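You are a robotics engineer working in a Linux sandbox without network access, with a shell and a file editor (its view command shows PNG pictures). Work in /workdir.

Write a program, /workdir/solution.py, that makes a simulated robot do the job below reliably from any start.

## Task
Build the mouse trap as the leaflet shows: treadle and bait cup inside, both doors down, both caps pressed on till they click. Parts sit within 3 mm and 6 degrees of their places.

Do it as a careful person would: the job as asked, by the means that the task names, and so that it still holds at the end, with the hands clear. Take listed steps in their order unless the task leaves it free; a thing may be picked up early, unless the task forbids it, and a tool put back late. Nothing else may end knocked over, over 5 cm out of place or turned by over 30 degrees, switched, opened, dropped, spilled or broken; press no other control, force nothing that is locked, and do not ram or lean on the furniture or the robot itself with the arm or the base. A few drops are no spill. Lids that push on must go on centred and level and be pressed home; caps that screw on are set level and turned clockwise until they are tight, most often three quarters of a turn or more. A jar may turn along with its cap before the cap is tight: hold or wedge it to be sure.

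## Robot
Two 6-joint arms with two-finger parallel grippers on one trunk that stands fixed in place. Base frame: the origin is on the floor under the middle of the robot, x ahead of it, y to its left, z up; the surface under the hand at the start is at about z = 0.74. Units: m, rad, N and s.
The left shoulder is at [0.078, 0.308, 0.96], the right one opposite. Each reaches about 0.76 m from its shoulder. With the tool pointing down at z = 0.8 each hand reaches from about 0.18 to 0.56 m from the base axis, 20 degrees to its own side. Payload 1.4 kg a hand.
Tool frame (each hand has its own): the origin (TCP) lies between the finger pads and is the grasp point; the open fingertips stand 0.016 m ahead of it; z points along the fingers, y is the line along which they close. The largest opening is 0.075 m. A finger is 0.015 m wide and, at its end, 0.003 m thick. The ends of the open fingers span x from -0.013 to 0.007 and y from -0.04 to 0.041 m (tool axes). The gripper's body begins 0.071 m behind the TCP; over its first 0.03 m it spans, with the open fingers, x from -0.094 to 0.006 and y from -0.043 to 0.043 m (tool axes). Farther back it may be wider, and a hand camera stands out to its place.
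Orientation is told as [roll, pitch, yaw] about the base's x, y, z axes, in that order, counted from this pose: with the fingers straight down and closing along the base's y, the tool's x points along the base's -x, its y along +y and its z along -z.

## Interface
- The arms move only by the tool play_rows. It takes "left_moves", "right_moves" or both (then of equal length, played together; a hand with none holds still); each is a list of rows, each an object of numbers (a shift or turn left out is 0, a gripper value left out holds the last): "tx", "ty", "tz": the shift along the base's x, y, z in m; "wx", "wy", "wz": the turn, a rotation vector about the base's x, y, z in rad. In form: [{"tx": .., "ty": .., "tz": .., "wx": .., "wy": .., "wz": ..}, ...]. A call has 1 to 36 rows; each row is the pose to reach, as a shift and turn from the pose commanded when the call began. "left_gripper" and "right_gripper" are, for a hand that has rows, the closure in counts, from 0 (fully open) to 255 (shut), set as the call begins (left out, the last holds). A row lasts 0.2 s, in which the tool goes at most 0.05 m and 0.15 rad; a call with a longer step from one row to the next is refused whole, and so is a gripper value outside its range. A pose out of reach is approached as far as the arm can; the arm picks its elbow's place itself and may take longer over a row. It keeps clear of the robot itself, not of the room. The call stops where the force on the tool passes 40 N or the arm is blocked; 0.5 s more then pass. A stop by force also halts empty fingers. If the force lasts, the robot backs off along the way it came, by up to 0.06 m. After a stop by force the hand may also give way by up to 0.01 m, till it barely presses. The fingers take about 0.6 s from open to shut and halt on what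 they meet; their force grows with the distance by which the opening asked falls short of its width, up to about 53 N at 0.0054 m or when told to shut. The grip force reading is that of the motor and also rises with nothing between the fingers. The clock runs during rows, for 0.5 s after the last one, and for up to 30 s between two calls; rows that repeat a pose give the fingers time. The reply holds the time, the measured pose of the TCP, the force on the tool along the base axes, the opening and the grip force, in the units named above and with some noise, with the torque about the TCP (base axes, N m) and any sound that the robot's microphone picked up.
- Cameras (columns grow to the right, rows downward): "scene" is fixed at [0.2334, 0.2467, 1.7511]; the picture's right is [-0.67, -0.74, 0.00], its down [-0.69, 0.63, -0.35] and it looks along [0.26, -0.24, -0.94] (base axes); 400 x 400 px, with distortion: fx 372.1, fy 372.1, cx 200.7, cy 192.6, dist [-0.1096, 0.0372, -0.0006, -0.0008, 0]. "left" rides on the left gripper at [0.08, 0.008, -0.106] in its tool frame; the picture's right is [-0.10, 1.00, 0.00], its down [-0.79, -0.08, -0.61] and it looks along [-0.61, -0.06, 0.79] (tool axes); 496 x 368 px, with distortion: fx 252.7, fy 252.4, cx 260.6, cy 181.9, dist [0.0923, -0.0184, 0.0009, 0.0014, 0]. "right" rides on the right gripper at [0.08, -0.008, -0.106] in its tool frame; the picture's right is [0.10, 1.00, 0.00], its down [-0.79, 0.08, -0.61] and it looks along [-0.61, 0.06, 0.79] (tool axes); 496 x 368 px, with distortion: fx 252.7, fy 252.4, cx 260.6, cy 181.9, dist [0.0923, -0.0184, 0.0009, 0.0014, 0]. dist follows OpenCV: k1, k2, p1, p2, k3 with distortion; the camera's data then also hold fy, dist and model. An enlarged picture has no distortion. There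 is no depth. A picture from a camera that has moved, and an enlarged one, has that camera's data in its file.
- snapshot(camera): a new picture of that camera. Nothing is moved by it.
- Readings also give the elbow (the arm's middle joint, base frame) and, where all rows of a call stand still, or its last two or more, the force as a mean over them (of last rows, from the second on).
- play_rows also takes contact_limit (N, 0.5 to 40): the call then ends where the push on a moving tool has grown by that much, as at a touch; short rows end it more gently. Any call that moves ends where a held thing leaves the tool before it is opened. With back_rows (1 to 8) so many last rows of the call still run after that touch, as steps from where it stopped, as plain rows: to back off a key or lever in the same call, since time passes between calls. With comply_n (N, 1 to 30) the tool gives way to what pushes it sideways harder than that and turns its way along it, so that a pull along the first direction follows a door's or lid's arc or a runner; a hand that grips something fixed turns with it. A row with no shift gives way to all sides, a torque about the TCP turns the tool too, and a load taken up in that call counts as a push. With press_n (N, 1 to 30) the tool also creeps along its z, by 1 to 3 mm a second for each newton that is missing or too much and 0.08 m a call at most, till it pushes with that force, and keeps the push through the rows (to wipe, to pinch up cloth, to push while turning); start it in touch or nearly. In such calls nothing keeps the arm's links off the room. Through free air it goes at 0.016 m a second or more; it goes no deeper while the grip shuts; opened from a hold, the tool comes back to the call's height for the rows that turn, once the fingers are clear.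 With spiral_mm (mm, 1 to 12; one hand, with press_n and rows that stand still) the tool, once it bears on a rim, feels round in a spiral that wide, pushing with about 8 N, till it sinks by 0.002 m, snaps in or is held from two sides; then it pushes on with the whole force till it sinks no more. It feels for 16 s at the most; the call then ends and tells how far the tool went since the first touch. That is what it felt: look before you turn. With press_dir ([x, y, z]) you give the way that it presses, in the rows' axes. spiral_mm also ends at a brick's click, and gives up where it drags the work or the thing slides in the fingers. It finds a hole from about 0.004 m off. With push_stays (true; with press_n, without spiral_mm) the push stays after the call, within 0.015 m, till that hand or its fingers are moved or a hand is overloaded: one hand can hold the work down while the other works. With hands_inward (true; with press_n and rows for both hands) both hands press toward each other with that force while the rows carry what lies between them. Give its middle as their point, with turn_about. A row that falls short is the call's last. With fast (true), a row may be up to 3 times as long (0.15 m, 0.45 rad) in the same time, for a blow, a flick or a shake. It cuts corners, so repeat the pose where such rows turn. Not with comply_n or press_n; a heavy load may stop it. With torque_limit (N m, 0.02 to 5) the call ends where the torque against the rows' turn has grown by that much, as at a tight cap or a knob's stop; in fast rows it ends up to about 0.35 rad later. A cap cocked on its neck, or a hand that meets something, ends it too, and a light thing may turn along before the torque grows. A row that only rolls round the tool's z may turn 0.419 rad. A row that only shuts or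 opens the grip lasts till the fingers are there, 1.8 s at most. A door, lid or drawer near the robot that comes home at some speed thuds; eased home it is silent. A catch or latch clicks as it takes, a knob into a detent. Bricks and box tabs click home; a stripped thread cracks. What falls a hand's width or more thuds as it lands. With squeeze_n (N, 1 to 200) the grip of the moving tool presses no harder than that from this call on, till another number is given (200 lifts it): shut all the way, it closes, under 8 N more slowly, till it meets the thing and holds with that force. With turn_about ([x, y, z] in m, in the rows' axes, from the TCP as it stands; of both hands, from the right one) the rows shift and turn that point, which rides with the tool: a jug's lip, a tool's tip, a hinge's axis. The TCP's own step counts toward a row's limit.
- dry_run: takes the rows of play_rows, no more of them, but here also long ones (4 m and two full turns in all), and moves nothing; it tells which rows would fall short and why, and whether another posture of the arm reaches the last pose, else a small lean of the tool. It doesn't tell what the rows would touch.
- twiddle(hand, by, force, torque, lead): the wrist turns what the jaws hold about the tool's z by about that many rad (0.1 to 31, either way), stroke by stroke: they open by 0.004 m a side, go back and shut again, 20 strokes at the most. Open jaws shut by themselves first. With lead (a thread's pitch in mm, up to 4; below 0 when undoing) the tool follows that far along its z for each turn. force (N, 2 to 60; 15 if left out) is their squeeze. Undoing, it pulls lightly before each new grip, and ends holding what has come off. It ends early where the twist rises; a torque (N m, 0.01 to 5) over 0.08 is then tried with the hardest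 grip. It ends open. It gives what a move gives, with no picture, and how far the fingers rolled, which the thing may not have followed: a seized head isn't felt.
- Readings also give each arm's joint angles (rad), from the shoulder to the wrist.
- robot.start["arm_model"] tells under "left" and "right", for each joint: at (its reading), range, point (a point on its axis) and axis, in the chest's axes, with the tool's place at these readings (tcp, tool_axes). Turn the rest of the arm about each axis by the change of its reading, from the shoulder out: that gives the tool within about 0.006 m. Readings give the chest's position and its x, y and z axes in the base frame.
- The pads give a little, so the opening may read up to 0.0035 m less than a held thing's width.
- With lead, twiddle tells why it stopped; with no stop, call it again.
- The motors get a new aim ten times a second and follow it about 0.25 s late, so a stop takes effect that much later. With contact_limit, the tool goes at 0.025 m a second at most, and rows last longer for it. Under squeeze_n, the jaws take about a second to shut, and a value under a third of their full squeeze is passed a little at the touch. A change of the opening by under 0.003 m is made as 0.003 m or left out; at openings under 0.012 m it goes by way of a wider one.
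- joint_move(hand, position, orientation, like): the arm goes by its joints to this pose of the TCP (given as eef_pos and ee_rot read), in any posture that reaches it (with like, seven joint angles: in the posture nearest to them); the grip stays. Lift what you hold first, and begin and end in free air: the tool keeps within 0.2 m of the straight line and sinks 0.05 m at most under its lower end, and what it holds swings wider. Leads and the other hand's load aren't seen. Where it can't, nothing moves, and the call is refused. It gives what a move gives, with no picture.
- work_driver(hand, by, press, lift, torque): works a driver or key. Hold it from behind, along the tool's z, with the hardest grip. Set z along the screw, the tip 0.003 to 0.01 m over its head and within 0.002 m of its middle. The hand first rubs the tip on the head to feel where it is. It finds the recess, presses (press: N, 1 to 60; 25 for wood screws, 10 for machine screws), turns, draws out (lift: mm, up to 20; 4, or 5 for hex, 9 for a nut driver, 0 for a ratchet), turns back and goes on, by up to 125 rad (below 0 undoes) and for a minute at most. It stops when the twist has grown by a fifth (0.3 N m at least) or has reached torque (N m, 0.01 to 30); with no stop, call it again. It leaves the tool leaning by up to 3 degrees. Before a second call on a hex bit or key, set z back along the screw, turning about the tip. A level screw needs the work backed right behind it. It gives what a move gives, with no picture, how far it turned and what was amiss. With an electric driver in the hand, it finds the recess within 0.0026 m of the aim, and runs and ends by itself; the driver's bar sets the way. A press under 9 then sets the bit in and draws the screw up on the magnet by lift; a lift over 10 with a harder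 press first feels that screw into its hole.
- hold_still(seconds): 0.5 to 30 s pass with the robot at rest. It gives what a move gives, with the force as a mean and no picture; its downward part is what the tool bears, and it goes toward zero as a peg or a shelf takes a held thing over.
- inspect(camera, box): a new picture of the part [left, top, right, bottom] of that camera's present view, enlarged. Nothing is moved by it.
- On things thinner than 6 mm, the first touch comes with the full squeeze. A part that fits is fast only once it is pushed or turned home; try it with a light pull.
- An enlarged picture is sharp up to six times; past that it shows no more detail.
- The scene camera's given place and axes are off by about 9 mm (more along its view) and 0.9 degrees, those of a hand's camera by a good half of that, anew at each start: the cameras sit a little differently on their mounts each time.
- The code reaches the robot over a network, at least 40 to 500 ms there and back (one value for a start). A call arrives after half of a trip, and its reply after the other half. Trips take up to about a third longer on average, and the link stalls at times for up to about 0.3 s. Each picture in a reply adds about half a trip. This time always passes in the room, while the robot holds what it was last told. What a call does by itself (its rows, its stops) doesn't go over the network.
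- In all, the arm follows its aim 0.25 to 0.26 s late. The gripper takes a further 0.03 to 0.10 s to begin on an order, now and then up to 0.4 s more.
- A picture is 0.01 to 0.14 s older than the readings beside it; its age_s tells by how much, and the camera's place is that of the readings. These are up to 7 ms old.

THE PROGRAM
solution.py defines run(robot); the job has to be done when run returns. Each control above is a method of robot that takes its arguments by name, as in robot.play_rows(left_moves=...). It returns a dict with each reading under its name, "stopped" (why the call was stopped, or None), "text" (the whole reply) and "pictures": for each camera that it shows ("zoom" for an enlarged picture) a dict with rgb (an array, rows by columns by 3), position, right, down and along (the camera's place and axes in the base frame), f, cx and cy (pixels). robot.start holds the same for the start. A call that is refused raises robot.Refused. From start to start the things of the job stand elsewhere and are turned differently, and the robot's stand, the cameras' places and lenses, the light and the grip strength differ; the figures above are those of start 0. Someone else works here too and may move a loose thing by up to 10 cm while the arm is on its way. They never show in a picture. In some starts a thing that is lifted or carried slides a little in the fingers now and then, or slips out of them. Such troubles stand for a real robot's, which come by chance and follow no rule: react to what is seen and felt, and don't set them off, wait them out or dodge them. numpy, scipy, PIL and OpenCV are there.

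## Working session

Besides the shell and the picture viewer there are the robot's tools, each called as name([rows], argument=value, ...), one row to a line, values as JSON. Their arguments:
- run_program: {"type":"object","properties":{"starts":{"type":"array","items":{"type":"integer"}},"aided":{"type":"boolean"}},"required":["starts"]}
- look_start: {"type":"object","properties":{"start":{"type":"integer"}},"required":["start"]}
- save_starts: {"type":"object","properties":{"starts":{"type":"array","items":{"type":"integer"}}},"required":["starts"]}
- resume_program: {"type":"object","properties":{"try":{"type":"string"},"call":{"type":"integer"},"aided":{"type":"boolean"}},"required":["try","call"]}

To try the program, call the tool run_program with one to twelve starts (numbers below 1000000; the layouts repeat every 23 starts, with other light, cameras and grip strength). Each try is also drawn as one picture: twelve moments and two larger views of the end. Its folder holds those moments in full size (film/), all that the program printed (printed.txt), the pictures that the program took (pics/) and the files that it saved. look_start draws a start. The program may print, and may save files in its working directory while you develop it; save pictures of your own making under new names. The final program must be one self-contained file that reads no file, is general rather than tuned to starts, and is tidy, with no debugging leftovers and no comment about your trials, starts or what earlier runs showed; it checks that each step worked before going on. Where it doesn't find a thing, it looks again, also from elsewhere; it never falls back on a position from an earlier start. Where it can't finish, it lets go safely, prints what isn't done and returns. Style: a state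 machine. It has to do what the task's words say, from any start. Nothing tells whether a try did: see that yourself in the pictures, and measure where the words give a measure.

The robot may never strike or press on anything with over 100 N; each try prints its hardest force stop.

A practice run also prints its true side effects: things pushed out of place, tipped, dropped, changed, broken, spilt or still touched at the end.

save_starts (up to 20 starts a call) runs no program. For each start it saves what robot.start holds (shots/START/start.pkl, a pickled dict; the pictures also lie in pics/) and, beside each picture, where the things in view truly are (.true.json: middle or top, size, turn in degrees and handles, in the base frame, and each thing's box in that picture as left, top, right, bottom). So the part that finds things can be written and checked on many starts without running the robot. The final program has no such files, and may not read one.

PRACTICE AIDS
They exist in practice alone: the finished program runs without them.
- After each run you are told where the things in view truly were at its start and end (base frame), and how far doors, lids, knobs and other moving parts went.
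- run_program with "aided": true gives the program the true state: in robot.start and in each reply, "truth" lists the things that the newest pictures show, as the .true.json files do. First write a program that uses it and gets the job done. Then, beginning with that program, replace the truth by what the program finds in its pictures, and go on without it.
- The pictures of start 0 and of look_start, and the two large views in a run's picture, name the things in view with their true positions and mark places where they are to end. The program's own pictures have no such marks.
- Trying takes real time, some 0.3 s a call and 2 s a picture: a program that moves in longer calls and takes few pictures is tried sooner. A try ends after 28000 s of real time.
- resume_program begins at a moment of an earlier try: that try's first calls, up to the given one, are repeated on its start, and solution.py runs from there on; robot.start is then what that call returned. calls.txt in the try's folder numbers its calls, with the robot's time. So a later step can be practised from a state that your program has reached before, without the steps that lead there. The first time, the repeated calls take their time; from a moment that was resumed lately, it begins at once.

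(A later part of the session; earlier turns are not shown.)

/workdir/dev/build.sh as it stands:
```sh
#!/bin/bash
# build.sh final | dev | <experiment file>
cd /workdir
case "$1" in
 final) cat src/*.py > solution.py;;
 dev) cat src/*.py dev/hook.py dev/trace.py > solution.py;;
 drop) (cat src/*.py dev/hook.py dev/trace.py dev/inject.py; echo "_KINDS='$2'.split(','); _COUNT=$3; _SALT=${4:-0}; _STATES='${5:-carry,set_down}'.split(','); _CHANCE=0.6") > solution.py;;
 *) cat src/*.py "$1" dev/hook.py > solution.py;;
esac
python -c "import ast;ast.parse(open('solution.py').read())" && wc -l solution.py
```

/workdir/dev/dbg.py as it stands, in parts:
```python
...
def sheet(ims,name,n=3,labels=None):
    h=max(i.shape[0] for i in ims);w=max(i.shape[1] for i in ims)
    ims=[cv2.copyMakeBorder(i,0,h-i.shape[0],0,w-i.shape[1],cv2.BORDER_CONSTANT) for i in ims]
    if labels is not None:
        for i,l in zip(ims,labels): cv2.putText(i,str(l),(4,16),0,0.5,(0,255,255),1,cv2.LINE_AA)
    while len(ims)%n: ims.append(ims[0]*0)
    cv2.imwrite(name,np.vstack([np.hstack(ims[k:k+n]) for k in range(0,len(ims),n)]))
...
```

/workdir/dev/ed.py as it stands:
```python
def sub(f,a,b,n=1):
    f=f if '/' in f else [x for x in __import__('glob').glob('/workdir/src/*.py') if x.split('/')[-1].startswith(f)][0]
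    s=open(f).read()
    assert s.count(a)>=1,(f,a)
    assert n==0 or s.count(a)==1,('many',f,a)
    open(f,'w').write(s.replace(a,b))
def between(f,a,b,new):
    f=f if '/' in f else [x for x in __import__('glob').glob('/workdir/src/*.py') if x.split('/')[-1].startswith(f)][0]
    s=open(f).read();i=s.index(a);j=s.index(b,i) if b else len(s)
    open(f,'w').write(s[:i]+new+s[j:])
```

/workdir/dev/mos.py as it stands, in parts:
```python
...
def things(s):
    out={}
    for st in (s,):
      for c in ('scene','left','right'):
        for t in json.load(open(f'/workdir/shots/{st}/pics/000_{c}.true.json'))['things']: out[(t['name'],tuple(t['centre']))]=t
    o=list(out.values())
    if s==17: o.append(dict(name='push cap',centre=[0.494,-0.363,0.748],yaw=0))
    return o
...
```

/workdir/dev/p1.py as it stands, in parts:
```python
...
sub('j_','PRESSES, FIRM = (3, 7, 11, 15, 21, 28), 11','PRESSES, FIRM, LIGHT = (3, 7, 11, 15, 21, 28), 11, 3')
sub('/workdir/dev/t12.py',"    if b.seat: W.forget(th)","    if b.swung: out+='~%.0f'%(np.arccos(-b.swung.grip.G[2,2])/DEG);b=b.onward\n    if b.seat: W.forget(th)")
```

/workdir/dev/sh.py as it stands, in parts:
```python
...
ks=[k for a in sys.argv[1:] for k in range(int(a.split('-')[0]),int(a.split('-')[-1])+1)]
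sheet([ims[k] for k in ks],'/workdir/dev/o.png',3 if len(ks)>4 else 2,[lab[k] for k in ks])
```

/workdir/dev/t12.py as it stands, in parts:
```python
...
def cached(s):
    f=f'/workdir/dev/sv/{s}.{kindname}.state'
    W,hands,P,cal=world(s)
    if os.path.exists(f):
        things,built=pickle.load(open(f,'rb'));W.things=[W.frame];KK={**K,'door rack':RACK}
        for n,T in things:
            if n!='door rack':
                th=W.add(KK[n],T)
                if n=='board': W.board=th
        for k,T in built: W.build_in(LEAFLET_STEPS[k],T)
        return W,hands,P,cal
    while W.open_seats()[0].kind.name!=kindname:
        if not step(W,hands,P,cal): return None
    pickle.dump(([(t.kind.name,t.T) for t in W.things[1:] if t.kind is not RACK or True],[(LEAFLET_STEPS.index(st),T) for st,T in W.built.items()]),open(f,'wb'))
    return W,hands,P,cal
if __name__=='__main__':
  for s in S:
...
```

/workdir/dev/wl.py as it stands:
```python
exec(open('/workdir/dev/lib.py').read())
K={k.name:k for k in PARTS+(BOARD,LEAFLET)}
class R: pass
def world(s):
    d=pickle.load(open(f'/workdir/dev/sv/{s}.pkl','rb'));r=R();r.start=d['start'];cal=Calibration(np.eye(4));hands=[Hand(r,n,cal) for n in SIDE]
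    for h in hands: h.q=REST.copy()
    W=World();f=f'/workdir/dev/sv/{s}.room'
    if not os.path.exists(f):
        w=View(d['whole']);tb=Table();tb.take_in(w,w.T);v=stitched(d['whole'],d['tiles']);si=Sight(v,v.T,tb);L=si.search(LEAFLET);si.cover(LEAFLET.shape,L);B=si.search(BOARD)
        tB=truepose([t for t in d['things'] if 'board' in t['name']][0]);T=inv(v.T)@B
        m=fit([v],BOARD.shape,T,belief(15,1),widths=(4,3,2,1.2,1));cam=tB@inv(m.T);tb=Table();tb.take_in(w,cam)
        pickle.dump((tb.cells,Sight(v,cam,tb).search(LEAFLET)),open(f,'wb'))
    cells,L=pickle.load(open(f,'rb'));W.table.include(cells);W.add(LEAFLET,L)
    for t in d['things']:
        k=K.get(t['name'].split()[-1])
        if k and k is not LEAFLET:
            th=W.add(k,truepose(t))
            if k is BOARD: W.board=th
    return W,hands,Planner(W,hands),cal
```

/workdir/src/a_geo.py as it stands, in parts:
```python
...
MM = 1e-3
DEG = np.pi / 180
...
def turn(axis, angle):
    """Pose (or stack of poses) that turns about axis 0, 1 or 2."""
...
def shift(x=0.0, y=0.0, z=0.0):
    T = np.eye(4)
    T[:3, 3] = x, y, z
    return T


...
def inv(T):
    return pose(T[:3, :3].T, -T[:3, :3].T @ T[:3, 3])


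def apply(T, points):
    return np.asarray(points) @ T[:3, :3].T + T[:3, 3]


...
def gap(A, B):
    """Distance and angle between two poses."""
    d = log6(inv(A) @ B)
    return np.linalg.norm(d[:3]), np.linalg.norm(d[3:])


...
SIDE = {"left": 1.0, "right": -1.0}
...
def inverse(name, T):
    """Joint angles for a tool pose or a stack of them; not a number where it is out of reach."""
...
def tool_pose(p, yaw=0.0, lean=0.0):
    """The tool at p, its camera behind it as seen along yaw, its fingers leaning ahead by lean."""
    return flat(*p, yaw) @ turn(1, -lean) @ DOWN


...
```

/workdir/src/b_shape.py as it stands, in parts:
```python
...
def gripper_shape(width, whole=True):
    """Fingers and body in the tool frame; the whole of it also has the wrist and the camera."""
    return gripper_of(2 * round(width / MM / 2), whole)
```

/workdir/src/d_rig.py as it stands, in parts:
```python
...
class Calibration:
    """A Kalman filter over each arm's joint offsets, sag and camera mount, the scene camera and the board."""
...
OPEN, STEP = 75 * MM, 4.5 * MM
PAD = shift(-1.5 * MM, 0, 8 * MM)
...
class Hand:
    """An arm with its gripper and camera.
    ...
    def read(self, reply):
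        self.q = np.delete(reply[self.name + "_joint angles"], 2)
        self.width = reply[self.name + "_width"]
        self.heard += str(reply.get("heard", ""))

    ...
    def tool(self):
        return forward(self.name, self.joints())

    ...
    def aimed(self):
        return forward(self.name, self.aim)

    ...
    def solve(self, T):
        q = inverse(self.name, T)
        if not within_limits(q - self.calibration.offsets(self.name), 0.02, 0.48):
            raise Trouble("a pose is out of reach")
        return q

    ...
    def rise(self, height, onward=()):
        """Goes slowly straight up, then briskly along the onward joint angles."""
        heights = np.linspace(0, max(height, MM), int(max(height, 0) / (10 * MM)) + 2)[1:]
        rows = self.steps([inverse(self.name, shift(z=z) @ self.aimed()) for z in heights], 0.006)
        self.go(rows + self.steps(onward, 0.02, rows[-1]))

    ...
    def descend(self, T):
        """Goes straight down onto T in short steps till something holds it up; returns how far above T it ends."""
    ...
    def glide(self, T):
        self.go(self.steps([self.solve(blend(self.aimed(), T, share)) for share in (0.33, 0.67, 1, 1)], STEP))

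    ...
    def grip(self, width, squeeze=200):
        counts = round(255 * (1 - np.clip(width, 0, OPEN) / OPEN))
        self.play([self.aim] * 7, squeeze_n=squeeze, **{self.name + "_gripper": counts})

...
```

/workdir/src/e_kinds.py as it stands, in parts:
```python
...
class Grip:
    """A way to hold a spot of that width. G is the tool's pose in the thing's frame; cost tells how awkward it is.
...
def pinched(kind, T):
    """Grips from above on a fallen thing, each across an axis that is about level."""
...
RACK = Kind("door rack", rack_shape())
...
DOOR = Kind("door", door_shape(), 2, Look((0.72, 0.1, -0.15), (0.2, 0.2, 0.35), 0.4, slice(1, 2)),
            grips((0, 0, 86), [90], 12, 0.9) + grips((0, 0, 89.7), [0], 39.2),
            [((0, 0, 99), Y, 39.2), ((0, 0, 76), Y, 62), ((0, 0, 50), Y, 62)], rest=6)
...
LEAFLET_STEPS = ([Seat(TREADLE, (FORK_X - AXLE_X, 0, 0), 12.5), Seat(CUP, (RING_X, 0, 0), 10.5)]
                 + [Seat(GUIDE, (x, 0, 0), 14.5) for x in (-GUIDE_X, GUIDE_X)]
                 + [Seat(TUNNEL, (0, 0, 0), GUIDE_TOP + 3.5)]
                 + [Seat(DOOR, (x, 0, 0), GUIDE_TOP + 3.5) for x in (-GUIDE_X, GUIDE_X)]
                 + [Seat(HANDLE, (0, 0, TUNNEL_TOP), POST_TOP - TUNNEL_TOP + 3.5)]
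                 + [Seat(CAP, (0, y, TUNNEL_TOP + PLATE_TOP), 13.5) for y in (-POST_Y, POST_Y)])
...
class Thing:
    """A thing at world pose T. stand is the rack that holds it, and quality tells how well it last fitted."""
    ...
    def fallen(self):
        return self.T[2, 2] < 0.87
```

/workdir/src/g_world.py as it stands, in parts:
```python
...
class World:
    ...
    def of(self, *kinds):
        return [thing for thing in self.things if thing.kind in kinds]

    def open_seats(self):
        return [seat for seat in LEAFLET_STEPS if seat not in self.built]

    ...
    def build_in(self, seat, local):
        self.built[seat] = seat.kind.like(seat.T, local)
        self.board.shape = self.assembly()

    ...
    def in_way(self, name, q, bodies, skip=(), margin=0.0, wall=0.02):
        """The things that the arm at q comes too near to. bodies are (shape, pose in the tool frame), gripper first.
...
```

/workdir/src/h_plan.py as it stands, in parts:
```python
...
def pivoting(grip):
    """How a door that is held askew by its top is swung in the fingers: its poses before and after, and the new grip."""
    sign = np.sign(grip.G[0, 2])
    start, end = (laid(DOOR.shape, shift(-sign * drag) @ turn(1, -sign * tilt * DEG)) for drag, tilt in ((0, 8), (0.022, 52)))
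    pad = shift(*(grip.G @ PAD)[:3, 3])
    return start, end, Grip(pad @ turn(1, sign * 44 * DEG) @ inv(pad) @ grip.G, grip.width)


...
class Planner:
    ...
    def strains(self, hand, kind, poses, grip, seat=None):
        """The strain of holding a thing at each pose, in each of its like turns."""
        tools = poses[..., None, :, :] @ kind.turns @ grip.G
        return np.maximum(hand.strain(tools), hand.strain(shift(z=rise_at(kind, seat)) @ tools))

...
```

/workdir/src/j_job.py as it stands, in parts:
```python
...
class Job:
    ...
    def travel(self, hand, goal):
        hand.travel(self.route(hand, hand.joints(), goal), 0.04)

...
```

```bash
cd /workdir/dev; python - <<'E'
from ed import *
sub('h_',"    pad = shift(*(grip.G @ PAD)[:3, 3])\n    return start, end, Grip(pad @ turn(1, sign * 44 * DEG) @ inv(pad) @ grip.G, grip.width)","    hinge = shift(*apply(grip.G @ PAD, 4 * MM * Z))\n    return start, end, Grip(hinge @ turn(1, sign * 44 * DEG) @ inv(hinge) @ grip.G, grip.width)")
E
cat > t15.py <<'E'
import sys;names=sys.argv[1:];sys.argv=[sys.argv[0],'door','0']
src=open('/workdir/dev/t12.py').read().replace("if __name__=='__main__':","if 0:");exec(src)
from collections import Counter
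def load(name):
    s=int(name.split('_')[1]);W,hands,P,cal=world(s);things,built=pickle.load(open(f'/workdir/dev/sv/stuck_{name}.pkl','rb'));W.things=[W.frame];KK={**K,'door rack':RACK}
    for n,T in things:
        th=Thing(KK[n],T);W.things.append(th)
        if n=='board': W.board=th
    for th in W.of(DOOR):
        th.stand=next((r for r in W.of(RACK) if gap(r.T,th.T)[0]<1e-3),None)
    for k,T in built: W.build_in(LEAFLET_STEPS[k],T)
    return W,hands,P,cal
def plan_view(W,label):
    im=np.full((420,500,3),255,np.uint8);px=lambda P:np.int32(np.c_[250-P[:,1]*420,400-P[:,0]*420])
    c=np.array([(W.table.low[0],W.table.low[1]),(W.table.high[0],W.table.low[1]),(W.table.high[0],W.table.high[1]),(W.table.low[0],W.table.high[1])])@W.table.T[:2,:2].T
    cv2.polylines(im,[px(c)],True,(0,0,0))
    for t in W.things:
        for k,cs in enumerate(t.shape.corners):
            col={'door':(0,0,255) if k else (90,90,90),'door rack':(0,150,200),'leaflet':(200,200,200),'board':(150,200,230) if k==0 else (60,120,60)}.get(t.kind.name,(200,80,0))
            cv2.fillConvexPoly(im,cv2.convexHull(px(apply(t.T,cs))),col)
    cv2.putText(im,label,(4,14),0,0.5,(0,0,0));return im
if __name__=='__main__':
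  ims=[]
  for name in names:
    W,hands,P,cal=load(name);ims.append(plan_view(W,name));kind=W.open_seats()[0].kind
    for th in W.of(kind):
        picks=P.picks(th);why=Counter()
        for h in hands:
            for g in (pinched(kind,th.T) if th.fallen() else kind.grips):
                if not np.isfinite(P.strains(h,kind,th.T,g)[0]): why['reach']+=1;continue
                op=np.clip(g.width+10*MM,0,OPEN);q=inverse(h.name,th.T@g.G)
                why[','.join(t.kind.name[-5:] for t in W.in_way(h.name,q,[(gripper_shape(op),np.eye(4))],[th],-MM)) or 'free']+=1
        print(name,th.T[:2,3].round(2),len(picks),[(p.hand.name[0],round(np.arccos(-p.grip.G[2,2])/DEG),round(p.grip.width/MM),len(p.blockers)) for p in picks][:6],dict(why))
  sheet(ims,'/workdir/dev/o.png',4)
E
python t15.py door_3_0 door_3_1 door_4_1 door_4_3 door_5_1 door_0_1 door_1_0 door_2_2
```

```text
door_3_0 [ 0.64 -0.17] 0 [] {'reach': 84, ' rack, rack': 4, ' rack': 4}
door_3_1 [ 0.42 -0.29] 0 [] {'reach': 54, ' rack': 11, 'board, rack': 2, ' rack, rack': 22, ' rack, rack,cap': 3}
door_4_1 [ 0.58 -0.29] 0 [] {'reach': 81, 'board': 10, ' rack': 1}
door_4_3 [ 0.5  -0.16] 0 [] {'reach': 84, 'board': 8}
door_5_1 [0.49 0.  ] 0 [] {'reach': 64, 'board': 27, 'board,cap': 1}
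door_0_1 [ 0.47 -0.07] 1 [('r', 111, 39, 0)] {'reach': 81, 'board': 4, 'board,cap': 6, 'free': 1}
door_1_0 [ 0.65 -0.15] 6 [('r', 63, 39, 0), ('r', 51, 39, 0), ('r', 44, 39, 0), ('r', 51, 62, 0), ('r', 63, 62, 0), ('r', 44, 62, 0)] {'reach': 84, 'free': 6, 'board': 2}
door_2_2 [ 0.62 -0.32] 0 [] {'reach': 82, ' rack': 10}
```

View /workdir/dev/o.png

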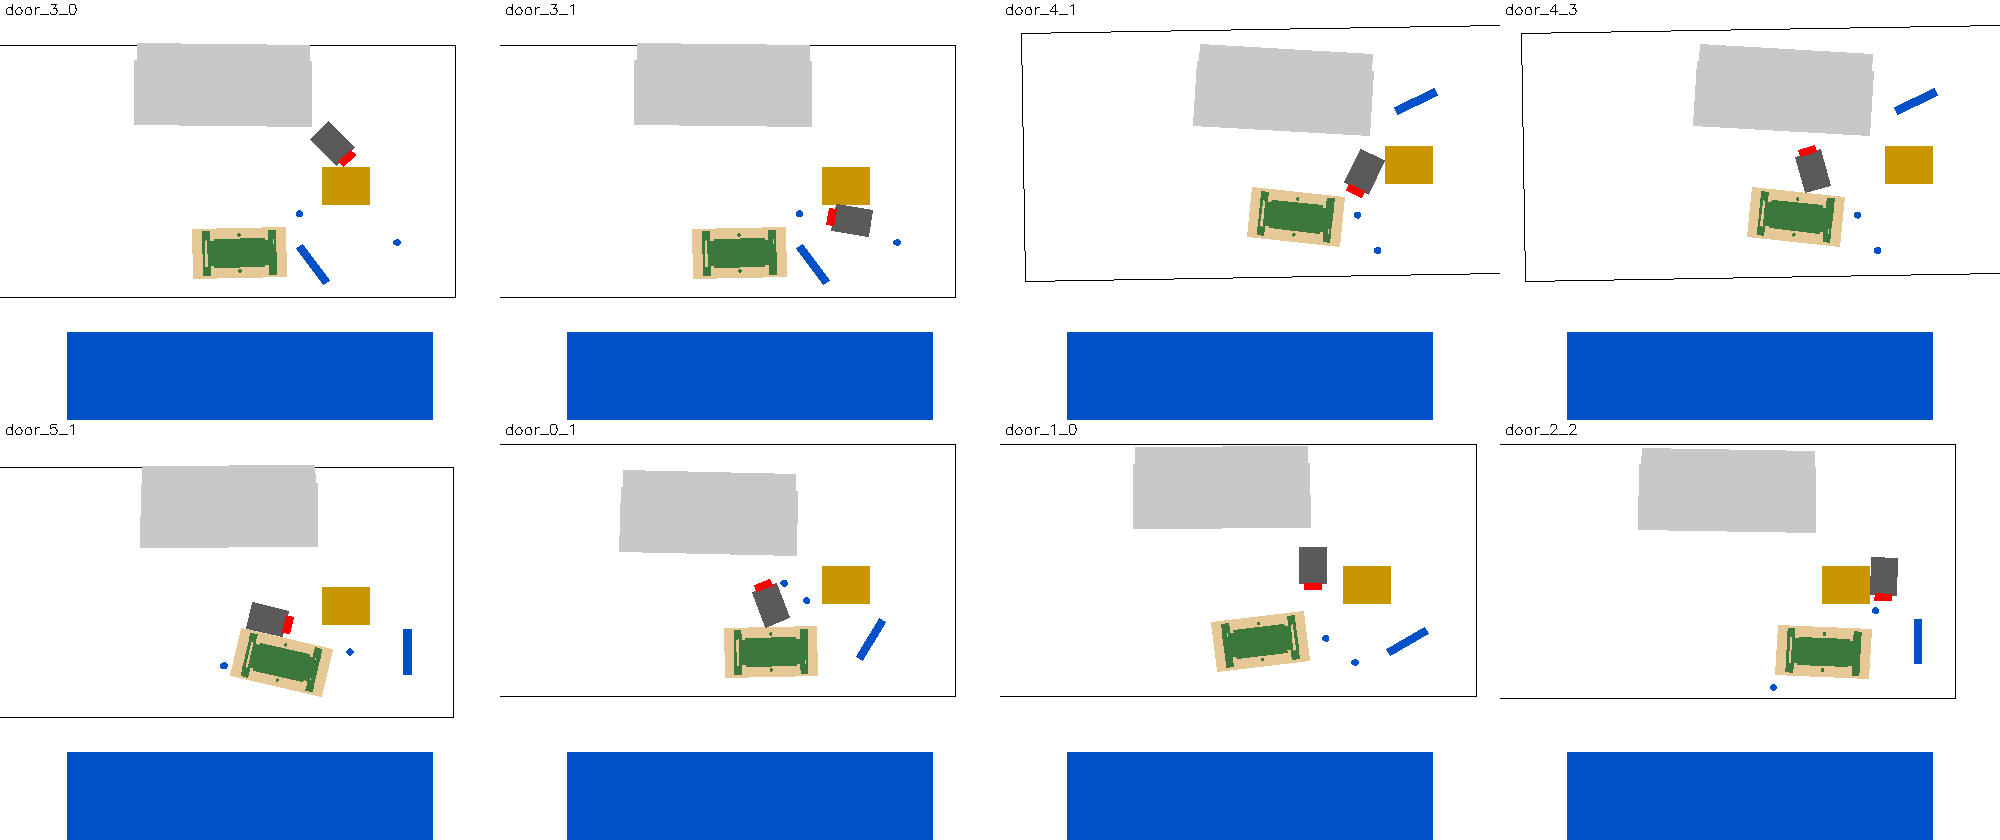

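```bash
cd /workdir; cat > dev/x_drag.py <<'E'

def run(robot):
    side = 'right'
    st = dict(robot.start); st['pictures'] = {n: robot.snapshot(camera=n)["pictures"][n] for n in SIDE}
    robot.start = st
    h = Hand(robot, side, Calibration(np.eye(4))); ims = []
    def say(tag):
        p = robot.snapshot(camera='scene')
        t = [(np.round(t['centre'], 3).tolist(), round(t['yaw'])) for t in p.get('truth', []) if 'door' in t['name'] and 'guide' not in t['name']][-1:]
        r = robot.hold_still(seconds=0.5)
        print(tag, h.tool()[:3, 3].round(3), r['right_ft_force'], t)
        ims.append(robot.snapshot(camera=side)['pictures'][side]['rgb'][::-1, ::-1, ::-1])
    h.grip(0.05); h.rise(0.05); h.grip(0); say('up')
    P = lambda x, y, z, lean=25: tool_pose((0.452 + x, -0.332 + y, 0.74 + z), 0, lean * DEG) @ shift(z=-0.0164)
    h.travel([h.solve(P(0, 0, 0.06)), h.solve(P(0, 0, 0.03))], 0.02); say('over')
    left = h.descend(P(0, 0, -0.01)); z = h.aimed()[2, 3] - P(0, 0, 0)[2, 3]; say('touch %.4f %.4f' % (left, z))
    z += 0.002
    for x, y in (0, -0.04), (0, -0.09), (-0.06, -0.09), (0, -0.12):
        h.glide(P(x, y, z)); say('drag')
    h.rise(0.06); say('end')
    cv2.imwrite('a.png', np.vstack([np.hstack(ims[2:5]), np.hstack(ims[5:8])]))
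E
dev/build.sh dev/x_drag.py
```

```text
2826 solution.py
```

resume_program(try="019_start50", call=514, aided=true)

```text
start 50: the program ran to its end; ended at 679 s after 44 calls; force stops 0; side effects: none; picture: runs/025_start50/film.png
truly, at the start (base frame, m): trap board middle [0.436, -0.109, 0.784], turned 84.0 degrees; trap treadle middle [0.411, 0.1, 0.754], turned 48.0 degrees; bait cup middle [0.427, 0.211, 0.752], turned 170.0 degrees; mesh tunnel middle [0.749, 0.229, 0.77], turned 153.0 degrees; carrying handle middle [0.711, -0.396, 0.759], turned 26.0 degrees; door guide middle [0.499, 0.306, 0.779], turned -113.0 degrees; drop door middle [0.56, -0.351, 0.797], turned -90.0 degrees; door guide middle [0.534, 0.121, 0.779], turned -113.0 degrees; push cap middle [0.44, -0.256, 0.748], turned -60.0 degrees; push cap middle [0.356, -0.304, 0.748], turned -29.0 degrees
truly, at the end (base frame, m): trap board middle [0.437, -0.109, 0.784], turned 84.0 degrees; trap treadle middle [0.435, -0.133, 0.768], turned 84.0 degrees; bait cup middle [0.441, -0.072, 0.766], turned 135.0 degrees; mesh tunnel middle [0.437, -0.11, 0.784], turned 84.0 degrees; carrying handle middle [0.711, -0.396, 0.759], turned 26.0 degrees; door guide middle [0.429, -0.188, 0.793], turned -96.0 degrees; drop door middle [0.429, -0.189, 0.805], turned -96.0 degrees; door guide middle [0.445, -0.031, 0.793], turned -96.0 degrees; drop door middle [0.455, -0.443, 0.744], turned 162.0 degrees
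up [ 0.399 -0.309  0.804] [-1.2, 0.0, -1.1] [([0.457, -0.332, 0.744], 157)]
over [ 0.445 -0.333  0.785] [-0.1, -0.5, 0.5] [([0.457, -0.332, 0.744], 157)]
touch 0.0095 -0.0056 [ 0.446 -0.332  0.754] [-5.5, -0.8, 15.2] [([0.458, -0.332, 0.744], 156)]
drag [ 0.452 -0.366  0.755] [-0.1, 2.2, 6.0] [([0.463, -0.36, 0.744], 160)]
drag [ 0.453 -0.418  0.755] [-0.1, 1.2, 4.9] [([0.463, -0.411, 0.744], 162)]
drag [ 0.396 -0.425  0.756] [0.9, 0.6, 4.5] [([0.407, -0.42, 0.744], 162)]
drag [ 0.447 -0.45   0.755] [-1.0, 1.6, 6.9] [([0.455, -0.443, 0.744], 161)]
end [ 0.444 -0.452  0.81 ] [0.0, 0.2, -0.8] [([0.455, -0.443, 0.744], 162)]
calls 44 cpu 1
```

```bash
cd /workdir; ls; ls dev src; wc src/*.py; cat dev/build.sh
```

```text
dev
pics
runs
shots
solution.py
src
start0
dev:
a.txt
b.txt
build.sh
cal.pkl
cl.py
col.py
dbg.py
ed.py
ev.sh
fr.py
hook.py
inject.py
lay.png
lay.py
lib.py
mos.py
n.sh
o.png
o2.png
old
ov.py
p1.py
pm.py
prep.py
rp.py
sh.py
sv
t1.py
t10.py
t11.py
t12.py
t13.py
t14.py
t15.py
t2.py
t3.py
t4.py
t5.py
t6.py
t7.py
t8.py
t9.py
trace.py
wl.py
x1.py
x2.py
x3.py
x4.py
x5.py
x_drag.py
x_look.py
x_pivot.py
xh.py

src:
a_geo.py
b_shape.py
c_vis.py
d_rig.py
e_kinds.py
f_find.py
g_world.py
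h_plan.py
i_eyes.py
j_job.py
   175    955   6081 src/a_geo.py
   325   2168  14431 src/b_shape.py
   267   1889  13710 src/c_vis.py
   256   1488  11591 src/d_rig.py
   163   1264   8669 src/e_kinds.py
   271   1993  16002 src/f_find.py
   166   1057   8516 src/g_world.py
   391   2933  22950 src/h_plan.py
   220   1381  12106 src/i_eyes.py
   531   2480  24182 src/j_job.py
  2765  17608 138238 total
#!/bin/bash
# build.sh final | dev | <experiment file>
cd /workdir
case "$1" in
 final) cat src/*.py > solution.py;;
 dev) cat src/*.py dev/hook.py dev/trace.py > solution.py;;
 drop) (cat src/*.py dev/hook.py dev/trace.py dev/inject.py; echo "_KINDS='$2'.split(','); _COUNT=$3; _SALT=${4:-0}; _STATES='${5:-carry,set_down}'.split(','); _CHANCE=0.6") > solution.py;;
 *) cat src/*.py "$1" dev/hook.py > solution.py;;
esac
python -c "import ast;ast.parse(open('solution.py').read())" && wc -l solution.py
```

```bash
cd /workdir; cat src/h_plan.py
```

```text
# ---------------------------------------------------------------- planning

DETOUR = 2.5
DOOR_LYING = laid(DOOR.shape, turn(1, 86.8 * DEG) @ shift(z=-0.05))


def way_up(hand, tool, rise, height, slant):
    """Joint angles from a tool pose up by height, or None.

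    Above rise the hand backs off by that share of its lean, and it may be drawn in to stay in reach.
    """
    inward, way = unit((arm_base(hand.name) - tool[:3, 3]) * [1, 1, 0]), []
    back = -slant * tool[:3, 2] * [1, 1, 0] / max(-tool[2, 2], 0.6)
    for dz in np.r_[np.linspace(0, rise, int(rise / 0.025) + 2), np.linspace(rise, height, 5)[1:]]:
        pulls = np.arange(0, 0.1 if dz > rise else 0.001, 0.005)
        q = inverse(hand.name, np.array([shift(*(pull * inward + (dz - rise) * (dz > rise) * back + dz * Z)) @ tool
                                         for pull in pulls]))
        if not hand.allows(q).any():
            return None
        way.append(q[np.argmax(hand.allows(q))])
    return way


def rise_at(kind, seat=None):
    """How far a thing has to go straight up to be well clear of where it stands."""
    return seat.gate + 0.02 if seat else 0.04 if kind is DOOR else 0.025


def let_go(pick):
    """The attitude nearest to upright in which this grip can put a fallen thing on the table, with its tilt.

    If it cannot turn the thing, that is the attitude in which it was taken.
    """
    G, shape = pick.grip.G, pick.thing.shape
    axis = G[:3, 1] * np.sign(G[:3, 1] @ np.cross(Z, G[:3, 2]))
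    for degrees in 0, 12, 24, 36, 50, 90, 105:
        attitude = laid(shape, exp6(np.r_[0, 0, 0, degrees * DEG * axis]))
        if (attitude @ G)[2, 2] < -0.3 and clears_table(gripper_shape(pick.grip.width + 20 * MM), attitude @ G):
            return degrees, attitude
    return 130, laid(shape, pose(pick.T[:3, :3]))


def pivoting(grip):
    """How a door that is held askew by its top is swung in the fingers: its poses before and after, and the new grip."""
    sign = np.sign(grip.G[0, 2])
    start, end = (laid(DOOR.shape, shift(-sign * drag) @ turn(1, -sign * tilt * DEG)) for drag, tilt in ((0, 8), (0.022, 52)))
    hinge = shift(*apply(grip.G @ PAD, 4 * MM * Z))
    return start, end, Grip(hinge @ turn(1, sign * 44 * DEG) @ inv(hinge) @ grip.G, grip.width)


def pivots(grip):
    return grip.G[2, 3] > 0.088 and abs(grip.G[1, 1]) > 0.95 and -0.85 < grip.G[2, 2] < -0.42


class Hold:
    """A hand holding a thing at pose T by a grip.

    opening is that of the fingers before or after. way leads up from there, straight for the first rise, and
    blockers are in it. Fingers that are hooked under the thing first have to go back to the tool pose clear.
    Where a door is swung in the fingers, swung is the hold that this leads to and onward the one in its seat.
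    """

    def __init__(self, hand, thing, grip, T, seat, opening, rise, way, blockers, clear):
        self.hand, self.thing, self.grip, self.T, self.seat, self.clear = hand, thing, grip, T, seat, clear
        self.opening, self.rise, self.way, self.upper, self.blockers = opening, rise, way, way[-4:], blockers
        self.cost, self.local, self.swung, self.onward = grip.cost + DETOUR * len(blockers), None, None, None


class Planner:
    """Chooses the next thing to move, as a pair of holds: where it is taken and where it is put."""

    def __init__(self, world, hands):
        self.world, self.hands = world, hands
        self.failed, self.board_moves = [], 0

    def strains(self, hand, kind, poses, grip, seat=None):
        """The strain of holding a thing at each pose, in each of its like turns."""
        tools = poses[..., None, :, :] @ kind.turns @ grip.G
        return np.maximum(hand.strain(tools), hand.strain(shift(z=rise_at(kind, seat)) @ tools))

    def hidden(self, hold):
        """The share of the held thing that the hand's camera does not see, just above its place."""
        thing, T = hold.thing, shift(z=hold.seat.gate - 0.004 if hold.seat else 0.004) @ hold.T
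        points = apply(T, thing.shape.points[::len(thing.shape.points) // 20 + 1])
        camera, lens = T @ hold.grip.G @ hold.hand.mount(), hold.hand.lens
        eye, hidden = camera[:3, 3], ~lens.shows(lens.pixels(apply(inv(camera), points)), 10)
        for other in self.world.things:
            if other is not thing and other.kind is not RACK and np.linalg.norm(other.T[:2, 3] - T[:2, 3]) < 0.2:
                hidden |= other.shape.hides(apply(inv(other.T), eye), apply(inv(other.T), points))
        return hidden.mean()

    def hold_at(self, hand, thing, grip, T, seat):
        """The hold on the thing at just this pose; None if it is out of reach or something fixed is in the way."""
        world, kind, tool, rise = self.world, thing.kind, T @ grip.G, rise_at(thing.kind, seat)
        if seat and not hand.sees_foot(grip):
            return None
        least, clear = snug(thing.shape, grip, tuple(T[2, :3].round(2))), None
        if least > OPEN - 7 * MM and T[2, 2] > 0.9 and grip not in kind.grips:
            least, clear, rise = snug(thing.shape, grip, tuple(-grip.G[:3, 2])), shift(z=-0.03), rise + 0.03
        if least > OPEN - 7 * MM:
            return None
        if not seat and not kind.stands(T) and lowest(thing.shape, T) > TABLE_Z + 0.008:
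            rise += 0.06 if kind in (DOOR, TUNNEL) else 0.02
        opening = np.clip(least + (19 if kind.stands(T) else 10) * MM, 13 * MM, OPEN)
        gripper, movable = gripper_shape(opening), set(world.of(*PARTS)) - set(world.of(DOOR))
        bodies = [(gripper, np.eye(4))] + [(gripper, clear)] * (clear is not None)
        height = max(rise + 0.01, SAFE_Z - min(lowest(gripper, tool), lowest(thing.shape, T)))
        swung_to, margin = tool @ inv(grip.after.G), 0 if kind.stands(T) else -MM
        found, other = [], next(name for name in SIDE if name != hand.name)
        for slant in (0.7, 0, 1.3):
            way = way_up(hand, tool, rise, height, slant)
            if way is None or not arms_apart(hand.name, np.array(way), other, world.parking(other)):
                continue
            hit = {one for q in way for one in world.in_way(hand.name, q, bodies, [thing], margin)}
            hit |= {one for one in world.things if grip.after is not grip and one is not thing
                    and not apart(thing.shape, swung_to, one.shape, one.T, 2 * MM)}
            if hit <= movable:
                blockers = [one for one in world.things if one in hit]
                found.append(Hold(hand, thing, grip, T, seat, opening, rise, way, blockers, clear))
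                found[-1].local = inv(world.board.T) @ T
                if not hit:
                    break
        return min(found, key=lambda hold: hold.cost, default=None)

    def hold(self, hand, thing, grip, T, seat=None):
        """The best hold with this hand and grip on the thing at pose T or a like one, or None."""
        strains, best = self.strains(hand, thing.kind, T, grip, seat), None
        for k in np.argsort(strains)[:12]:
            if strains[k] + grip.cost >= (best.cost - 0.1 if best else np.inf):
                break
            hold = self.hold_at(hand, thing, grip, T @ thing.kind.turns[k], seat)
            if hold:
                gaps = [gap(one.T @ one.grip.G, hold.T @ grip.G) for one in self.failed if one.hand is hand]
                hold.cost += strains[k] + 3 * self.hidden(hold) + 1.5 * sum(d < 0.02 and a < 0.15 for d, a in gaps)
                best = hold if not best or hold.cost < best.cost else best
        return best

    def holds(self, thing, T, seat=None, slack=2.2, more=()):
        """The holds on the thing at pose T, by its own grips or more, that are within slack of the best, best first."""
        tries = [(self.strains(hand, thing.kind, T, grip, seat).min() + grip.cost, hand, grip)
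                 for hand in self.hands for grip in dict.fromkeys([*thing.kind.grips, *more])
                 if not seat or grip.after is grip]
        found, best = [], np.inf
        for least, hand, grip in sorted(tries, key=lambda one: one[0]):
            if least >= best + slack:
                break
            hold = self.hold(hand, thing, grip, T, seat)
            if hold:
                found, best = found + [hold], min(best, hold.cost)
        return sorted(found, key=lambda hold: hold.cost)

    def viewpoints(self, hand, points, count, other):
        """Postures in which the hand's camera sees the points above the fingers, near by and unlike each other."""
        q = np.random.default_rng(0).uniform((-0.8, -0.6, 0.9, -0.3, 1.0, -1.6), (1.5, 1.2, 2.6, 1.4, 2.15, 1.6), (40000, 6))
        tools = forward(hand.name, q)
        cameras = tools @ hand.mount()
        C = (points - cameras[:, None, :3, 3]) @ cameras[:, :3, :3]
        uv = hand.lens.pixels(C)
        good = (hand.lens.shows(uv, 25).all(1) & (uv[..., 1].mean(1) < hand.lens.centre[1] - 25)
                & (tools[:, 2, 3] > SAFE_Z + 0.08) & (tools[:, 2, 2] < -0.6))
        q, distance, novelty = q[good], np.linalg.norm(C[good].mean(1), axis=1), np.full(good.sum(), 1.5)
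        while count and np.isfinite(novelty).any():
            k = np.argmax(novelty - 3 * distance)
            novelty[k] = -np.inf
            if (not self.world.in_way(hand.name, q[k], BARE_HAND, margin=0.05)
                    and self.world.route(hand, hand.joints(), q[k], other) is not None):
                yield q[k]
                count, novelty = count - 1, np.minimum(novelty, np.linalg.norm((q - q[k]) * [1.5, 1, 1, 1, 1.5, 0.6], axis=1))

    def spots(self, yaws):
        """Poses on the floor under all of the table."""
        x, y, yaw = np.meshgrid(np.arange(0.2, 0.72, 0.025), np.arange(-0.6, 0.6, 0.025), yaws)
        poses = turn(2, yaw.ravel())
        poses[:, :2, 3] = np.c_[x.ravel(), y.ravel()]
        return poses[np.minimum(*self.world.table.inside(poses[:, :3, 3])) > 0.04]

    def set_down(self, picks, onward=(), reserved=(), attitude=None):
        """The best of the picks with a hold on a free spot from which one of the onward holds can follow.

        The thing is let go as it rests, or in the given attitude, from which it tips to rest. A door rests lying.
        """
        thing, best = picks[0].thing, (np.inf, None, None)
        kind, world, picks, onward = thing.kind, self.world, picks[:8], (onward or picks)[:8]
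        rest = DOOR_LYING if kind is DOOR else shift(z=kind.rest)
        folds = kind.folds if attitude is None and kind is not DOOR else 1
        spots = self.spots(np.arange(0, 360 / folds, 30) * DEG)
        room = world.room(kind.shape, spots @ rest, [one for one in world.things + list(reserved) if one is not thing])
        spots, room = spots[room > 0.025], room[room > 0.025]
        crowd = 12 * np.maximum(0.11 - room, 0) + 1.5 * np.linalg.norm(spots[:, :2, 3] - thing.T[:2, 3], axis=1)
        puts, rests = spots @ (rest if attitude is None else attitude), spots @ rest
        there, on = (np.array([hold.cost + self.strains(hold.hand, kind, poses, hold.grip.after).min(1)
                               + hold.grip.after.cost for hold in holds]) for holds, poses in ((picks, puts), (onward, rests)))
        estimates = crowd + there.min(0) + on.min(0)
        for n in np.argsort(estimates)[:200]:
            if estimates[n] >= best[0] - 0.2:
                break
            pick, last = picks[np.argmin(there[:, n])], onward[np.argmin(on[:, n])]
            place = self.hold(pick.hand, thing, pick.grip.after, puts[n])
            again = place and not place.blockers and self.hold(last.hand, thing, last.grip.after, rests[n])
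            if again:
                best = min(best, (crowd[n] + pick.cost + place.cost + again.cost + last.cost, pick, place),
                           key=lambda option: option[0])
        return best

    def stand_up(self, picks, onward=(), reserved=()):
        """Like set_down, for a fallen thing: it is turned as far upright as one grip allows."""
        options = [(np.inf, None, None)]
        for (degrees, attitude), pick in sorted(zip(map(let_go, picks), picks), key=lambda one: one[0][0] / 8 + one[1].cost):
            if sum(bool(option[1]) for option in options) < 2:
                cost, pick, place = self.set_down([pick], onward, reserved, attitude)
                options.append((cost + degrees / 8, pick, place))
        return min(options, key=lambda option: option[0])

    def pivot(self, pick, seat):
        """Like set_down, for a door that is swung in the fingers on its way to the seat."""
        hand, thing, world = pick.hand, pick.thing, self.world
        start, end, grip = pivoting(pick.grip)
        onward = self.hold(hand, thing, grip, world.board.T @ seat.T, seat)
        spots = self.spots(np.arange(0, 360, 15) * DEG)
        room = world.room(thing.shape, spots @ end, [one for one in world.things if one is not thing])
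        costs = (hand.strain(spots @ start @ pick.grip.G) + hand.strain(spots @ end @ grip.G) + 12 * np.maximum(0.11 - room, 0)
                 + 1.5 * np.linalg.norm(spots[:, :2, 3] - thing.T[:2, 3], axis=1) + np.where(room > 0.025, 0, np.inf))
        for n in np.argsort(costs)[:150 if onward else 0]:
            swung = np.isfinite(costs[n]) and self.hold_at(hand, thing, grip, spots[n] @ end, None)
            place = swung and not swung.blockers and self.hold_at(hand, thing, pick.grip, spots[n] @ start, None)
            if place and not place.blockers:
                place.swung, place.onward = swung, onward
                return pick.cost + costs[n] + onward.cost, pick, place
        return np.inf, None, None

    def door_detours(self, picks, seat):
        """Moves for a door that cannot go straight to the seat: it is swung in the fingers, or first laid down for that."""
        thing, onward = picks[0].thing, []
        swings = (self.pivot(pick, seat) for pick in picks if pivots(pick.grip))
        options = list(islice((option for option in swings if option[1]), 2))
        if options:
            return options
        for hand, grip in product(self.hands, filter(pivots, pinched(DOOR, DOOR_LYING))):
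            if place := self.hold(hand, thing, pivoting(grip)[2], self.world.board.T @ seat.T, seat):
                place.grip = grip
                onward.append(place)
        picks = [pick for pick in picks if abs(pick.grip.G[1, 1]) > 0.9 and (DOOR_LYING @ pick.grip.G)[2, 2] ** 2 > 0.4]
        if not picks or not onward:
            return []
        cost, pick, place = self.set_down(picks, sorted(onward, key=lambda place: place.cost + place.grip.cost))
        return [(cost + DETOUR, pick, place)]

    def cleared(self, pick, place, depth=2):
        """The move itself, or the one that first takes a loose thing out of its way."""
        for hold in (pick, place):
            if hold.blockers:
                space = Thing(Kind("hand", gripper_shape(hold.opening)), hold.T @ hold.grip.G)
                return self.aside(hold.blockers[0], [space], depth)
        return pick, place

    def aside(self, thing, reserved, depth=2):
        """A move that takes a part to a free spot, clear of the reserved things, or None."""
        picks = self.picks(thing) if depth else []
        if not picks:
            return None
        if thing.fallen():
            seat = next(seat for seat in self.world.open_seats() if seat.kind is thing.kind)
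            _, pick, place = self.stand_up(picks, self.holds(thing, self.world.board.T @ seat.T, seat), reserved)
        else:
            _, pick, place = self.set_down(picks, (), reserved)
        return pick and self.cleared(pick, place, depth - 1)

    def picks(self, thing):
        """The holds on a thing where it is. A door cannot be stood down to be taken anew, so all of its holds count."""
        return self.holds(thing, thing.T, None, np.inf if thing.kind is DOOR or thing.fallen() else 2.2,
                          pinched(thing.kind, thing.T) if thing.fallen() else ())

    def options(self, thing, picks, seat):
        """Moves that bring a part to the seat, or nearer to it, each as cost, pick and place."""
        kind, T = thing.kind, self.world.board.T @ seat.T
        if not picks:
            return []
        if thing.fallen() and kind is not DOOR:
            places = self.holds(thing, T, seat)
            return [self.stand_up(picks, places)] if places else []
        taken = [pick.grip.after for pick in picks if not thing.fallen() or pick.grip.G[2, 2] < -0.85]
        places = self.holds(thing, T, seat, np.inf if kind is DOOR else 2.2, taken)
        options = [(pick.cost + place.cost, pick, place) for pick in picks for place in places
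                   if pick.hand is place.hand and pick.grip.after is place.grip]
        if kind is DOOR:
            return options or self.door_detours(picks, seat)
        if places and all(option[0] > DETOUR + 0.5 for option in options):
            cost, pick, place = self.set_down(picks, places)
            options.append((cost + DETOUR, pick, place))
        return options

    def part_move(self):
        """The next move for the present step of the leaflet, or None.

        Of two like parts, one that lies on the board goes first, and neither is left without a way.
        """
        kind, table = self.world.open_seats()[0].kind, {}
        for thing in self.world.of(kind):
            picks = self.picks(thing)
            for seat in self.world.open_seats():
                if seat.kind is kind:
                    table[thing, seat] = [option for option in self.options(thing, picks, seat) if option[1]]
        options = []
        for (thing, seat), moves in table.items():
            later = [move[0] for (other, place), rest in table.items() if other is not thing and place is not seat for move in rest]
            later = 0.9 * min(later + [20]) - 100 * self.world.on_board(thing)
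            options += [(cost + later, pick, place) for cost, pick, place in moves]
        moves = (self.cleared(pick, place) for _, pick, place in sorted(options, key=lambda option: option[0])[:4])
        return next(filter(None, moves), None)

    def reroute(self, pick, seat):
        """Where a thing can go from the fingers as it now sits in them: into the seat, if given, or onto the table."""
        hand, thing, held = pick.hand, pick.thing, copy(pick)
        held.grip = Grip(inv(hand.hold), pick.grip.width)
        T = seat and self.world.board.T @ seat.T
        if seat and thing.kind is DOOR and pivots(held.grip) and (place := self.pivot(held, seat)[2]):
            return place
        place = seat and self.hold(hand, thing, held.grip, T, seat)
        if place and not place.blockers:
            return place
        if thing.kind is DOOR:
            return self.hold(hand, thing, held.grip, pick.T) or self.set_down([held])[2]
        return self.stand_up([held], self.holds(thing, T, seat) if seat else [pick])[2]

    def board_costs(self, poses):
        """An estimate of how awkward the rest of the work is with the board at each of these poses."""
        total = np.zeros(len(poses))
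        for kind in GUIDE, TUNNEL, DOOR, HANDLE:
            things = self.world.of(kind)
            if not things:
                continue
            if kind is DOOR:
                picks = min(filter(None, map(self.picks, things)), key=len, default=[])
                ways = [(pick.cost, pick.hand, pick.grip) for pick in picks
                        if pick.grip.cost < 1.15 and pick.hand.sees_foot(pick.grip)]
            else:
                starts = np.array([thing.T for thing in things])
                ways = [(min(self.strains(hand, kind, starts, grip).min(1).mean() + grip.cost, DETOUR + 1), hand, grip)
                        for hand in self.hands for grip in kind.grips if grip.after is grip and grip.cost < 1.15]
            for seat in self.world.open_seats():
                if seat.kind is kind:
                    total += np.min([np.full(len(poses), 12.0)] + [
                        cost + 1.5 * (self.strains(hand, kind, poses @ seat.T, grip, seat).min(1) + grip.cost)
                        for cost, hand, grip in ways], axis=0)
        return total

    def board_move(self, worth):
        """A move that brings the board to a place that is better by more than worth, or makes room there."""
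        world, board = self.world, self.world.board
        now = self.board_costs(board.T[None])[0] - worth
        if now < 0 or self.board_moves > 2:
            return None
        spots = self.spots(yaw_of(board.T) + np.arange(-90, 91, 15) * DEG) @ shift(z=BOARD.rest)
        spots = spots[np.hypot(spots[:, 0, 3], spots[:, 1, 3]) < 0.58]
        spots = spots[world.room(board.shape, spots, world.of(FRAME, RACK, LEAFLET)) > 0.02]
        costs = (self.board_costs(spots) + 3 * np.linalg.norm(spots[:, :2, 3] - board.T[:2, 3], axis=1)
                 + np.array([abs(yaw_of(inv(board.T) @ T)) for T in spots]))
        spots, costs, loose = spots[costs < now], costs[costs < now], world.of(*PARTS)
        room = np.array([world.room(board.shape, spots, [thing]) for thing in loose])
        costs += np.where(room < 0.014, DETOUR, 15 * np.maximum(0.035 - room, 0)).sum(0)
        picks = self.holds(board, board.T, None, 1.2) if (costs < now).any() else []
        for n in np.argsort(costs)[:40 if picks else 0]:
            if costs[n] >= now:
                break
            usable = [(pick.cost + self.strains(pick.hand, BOARD, spots[n], pick.grip)[0], pick)
                      for pick in picks]
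            for cost, pick in sorted(usable, key=lambda option: option[0])[:3]:
                place = self.hold(pick.hand, board, pick.grip, spots[n])
                if place:
                    crowding = [thing for thing, distance in zip(loose, room[:, n]) if distance < 0.014]
                    move = self.aside(crowding[0], [Thing(BOARD, spots[n])]) if crowding else self.cleared(pick, place)
                    if move:
                        return move
        return None

    def early_move(self):
        """A move that takes a later part aside which lies on the board, or which the trap would keep the hands from."""
        world, trap = self.world, Thing(TRAP, self.world.board.T)
        later = [thing for thing in world.of(GUIDE, CUP, TUNNEL, HANDLE, CAP)
                 if thing.kind is not world.open_seats()[0].kind and gap(thing.T, trap.T)[0] < 0.25]
        world.things.append(trap)
        awkward = [thing for thing in later
                   if world.on_board(thing) or thing.kind not in (GUIDE, CUP) and not self.picks(thing)]
        world.things.remove(trap)
        return next(filter(None, (self.aside(thing, [trap]) for thing in awkward)), None)

    def next_move(self):
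        first = not self.world.built and not any(map(self.world.on_board, self.world.of(*PARTS))) and self.board_move(DETOUR)
        return first or self.early_move() or self.part_move() or self.board_move(0.5)
```

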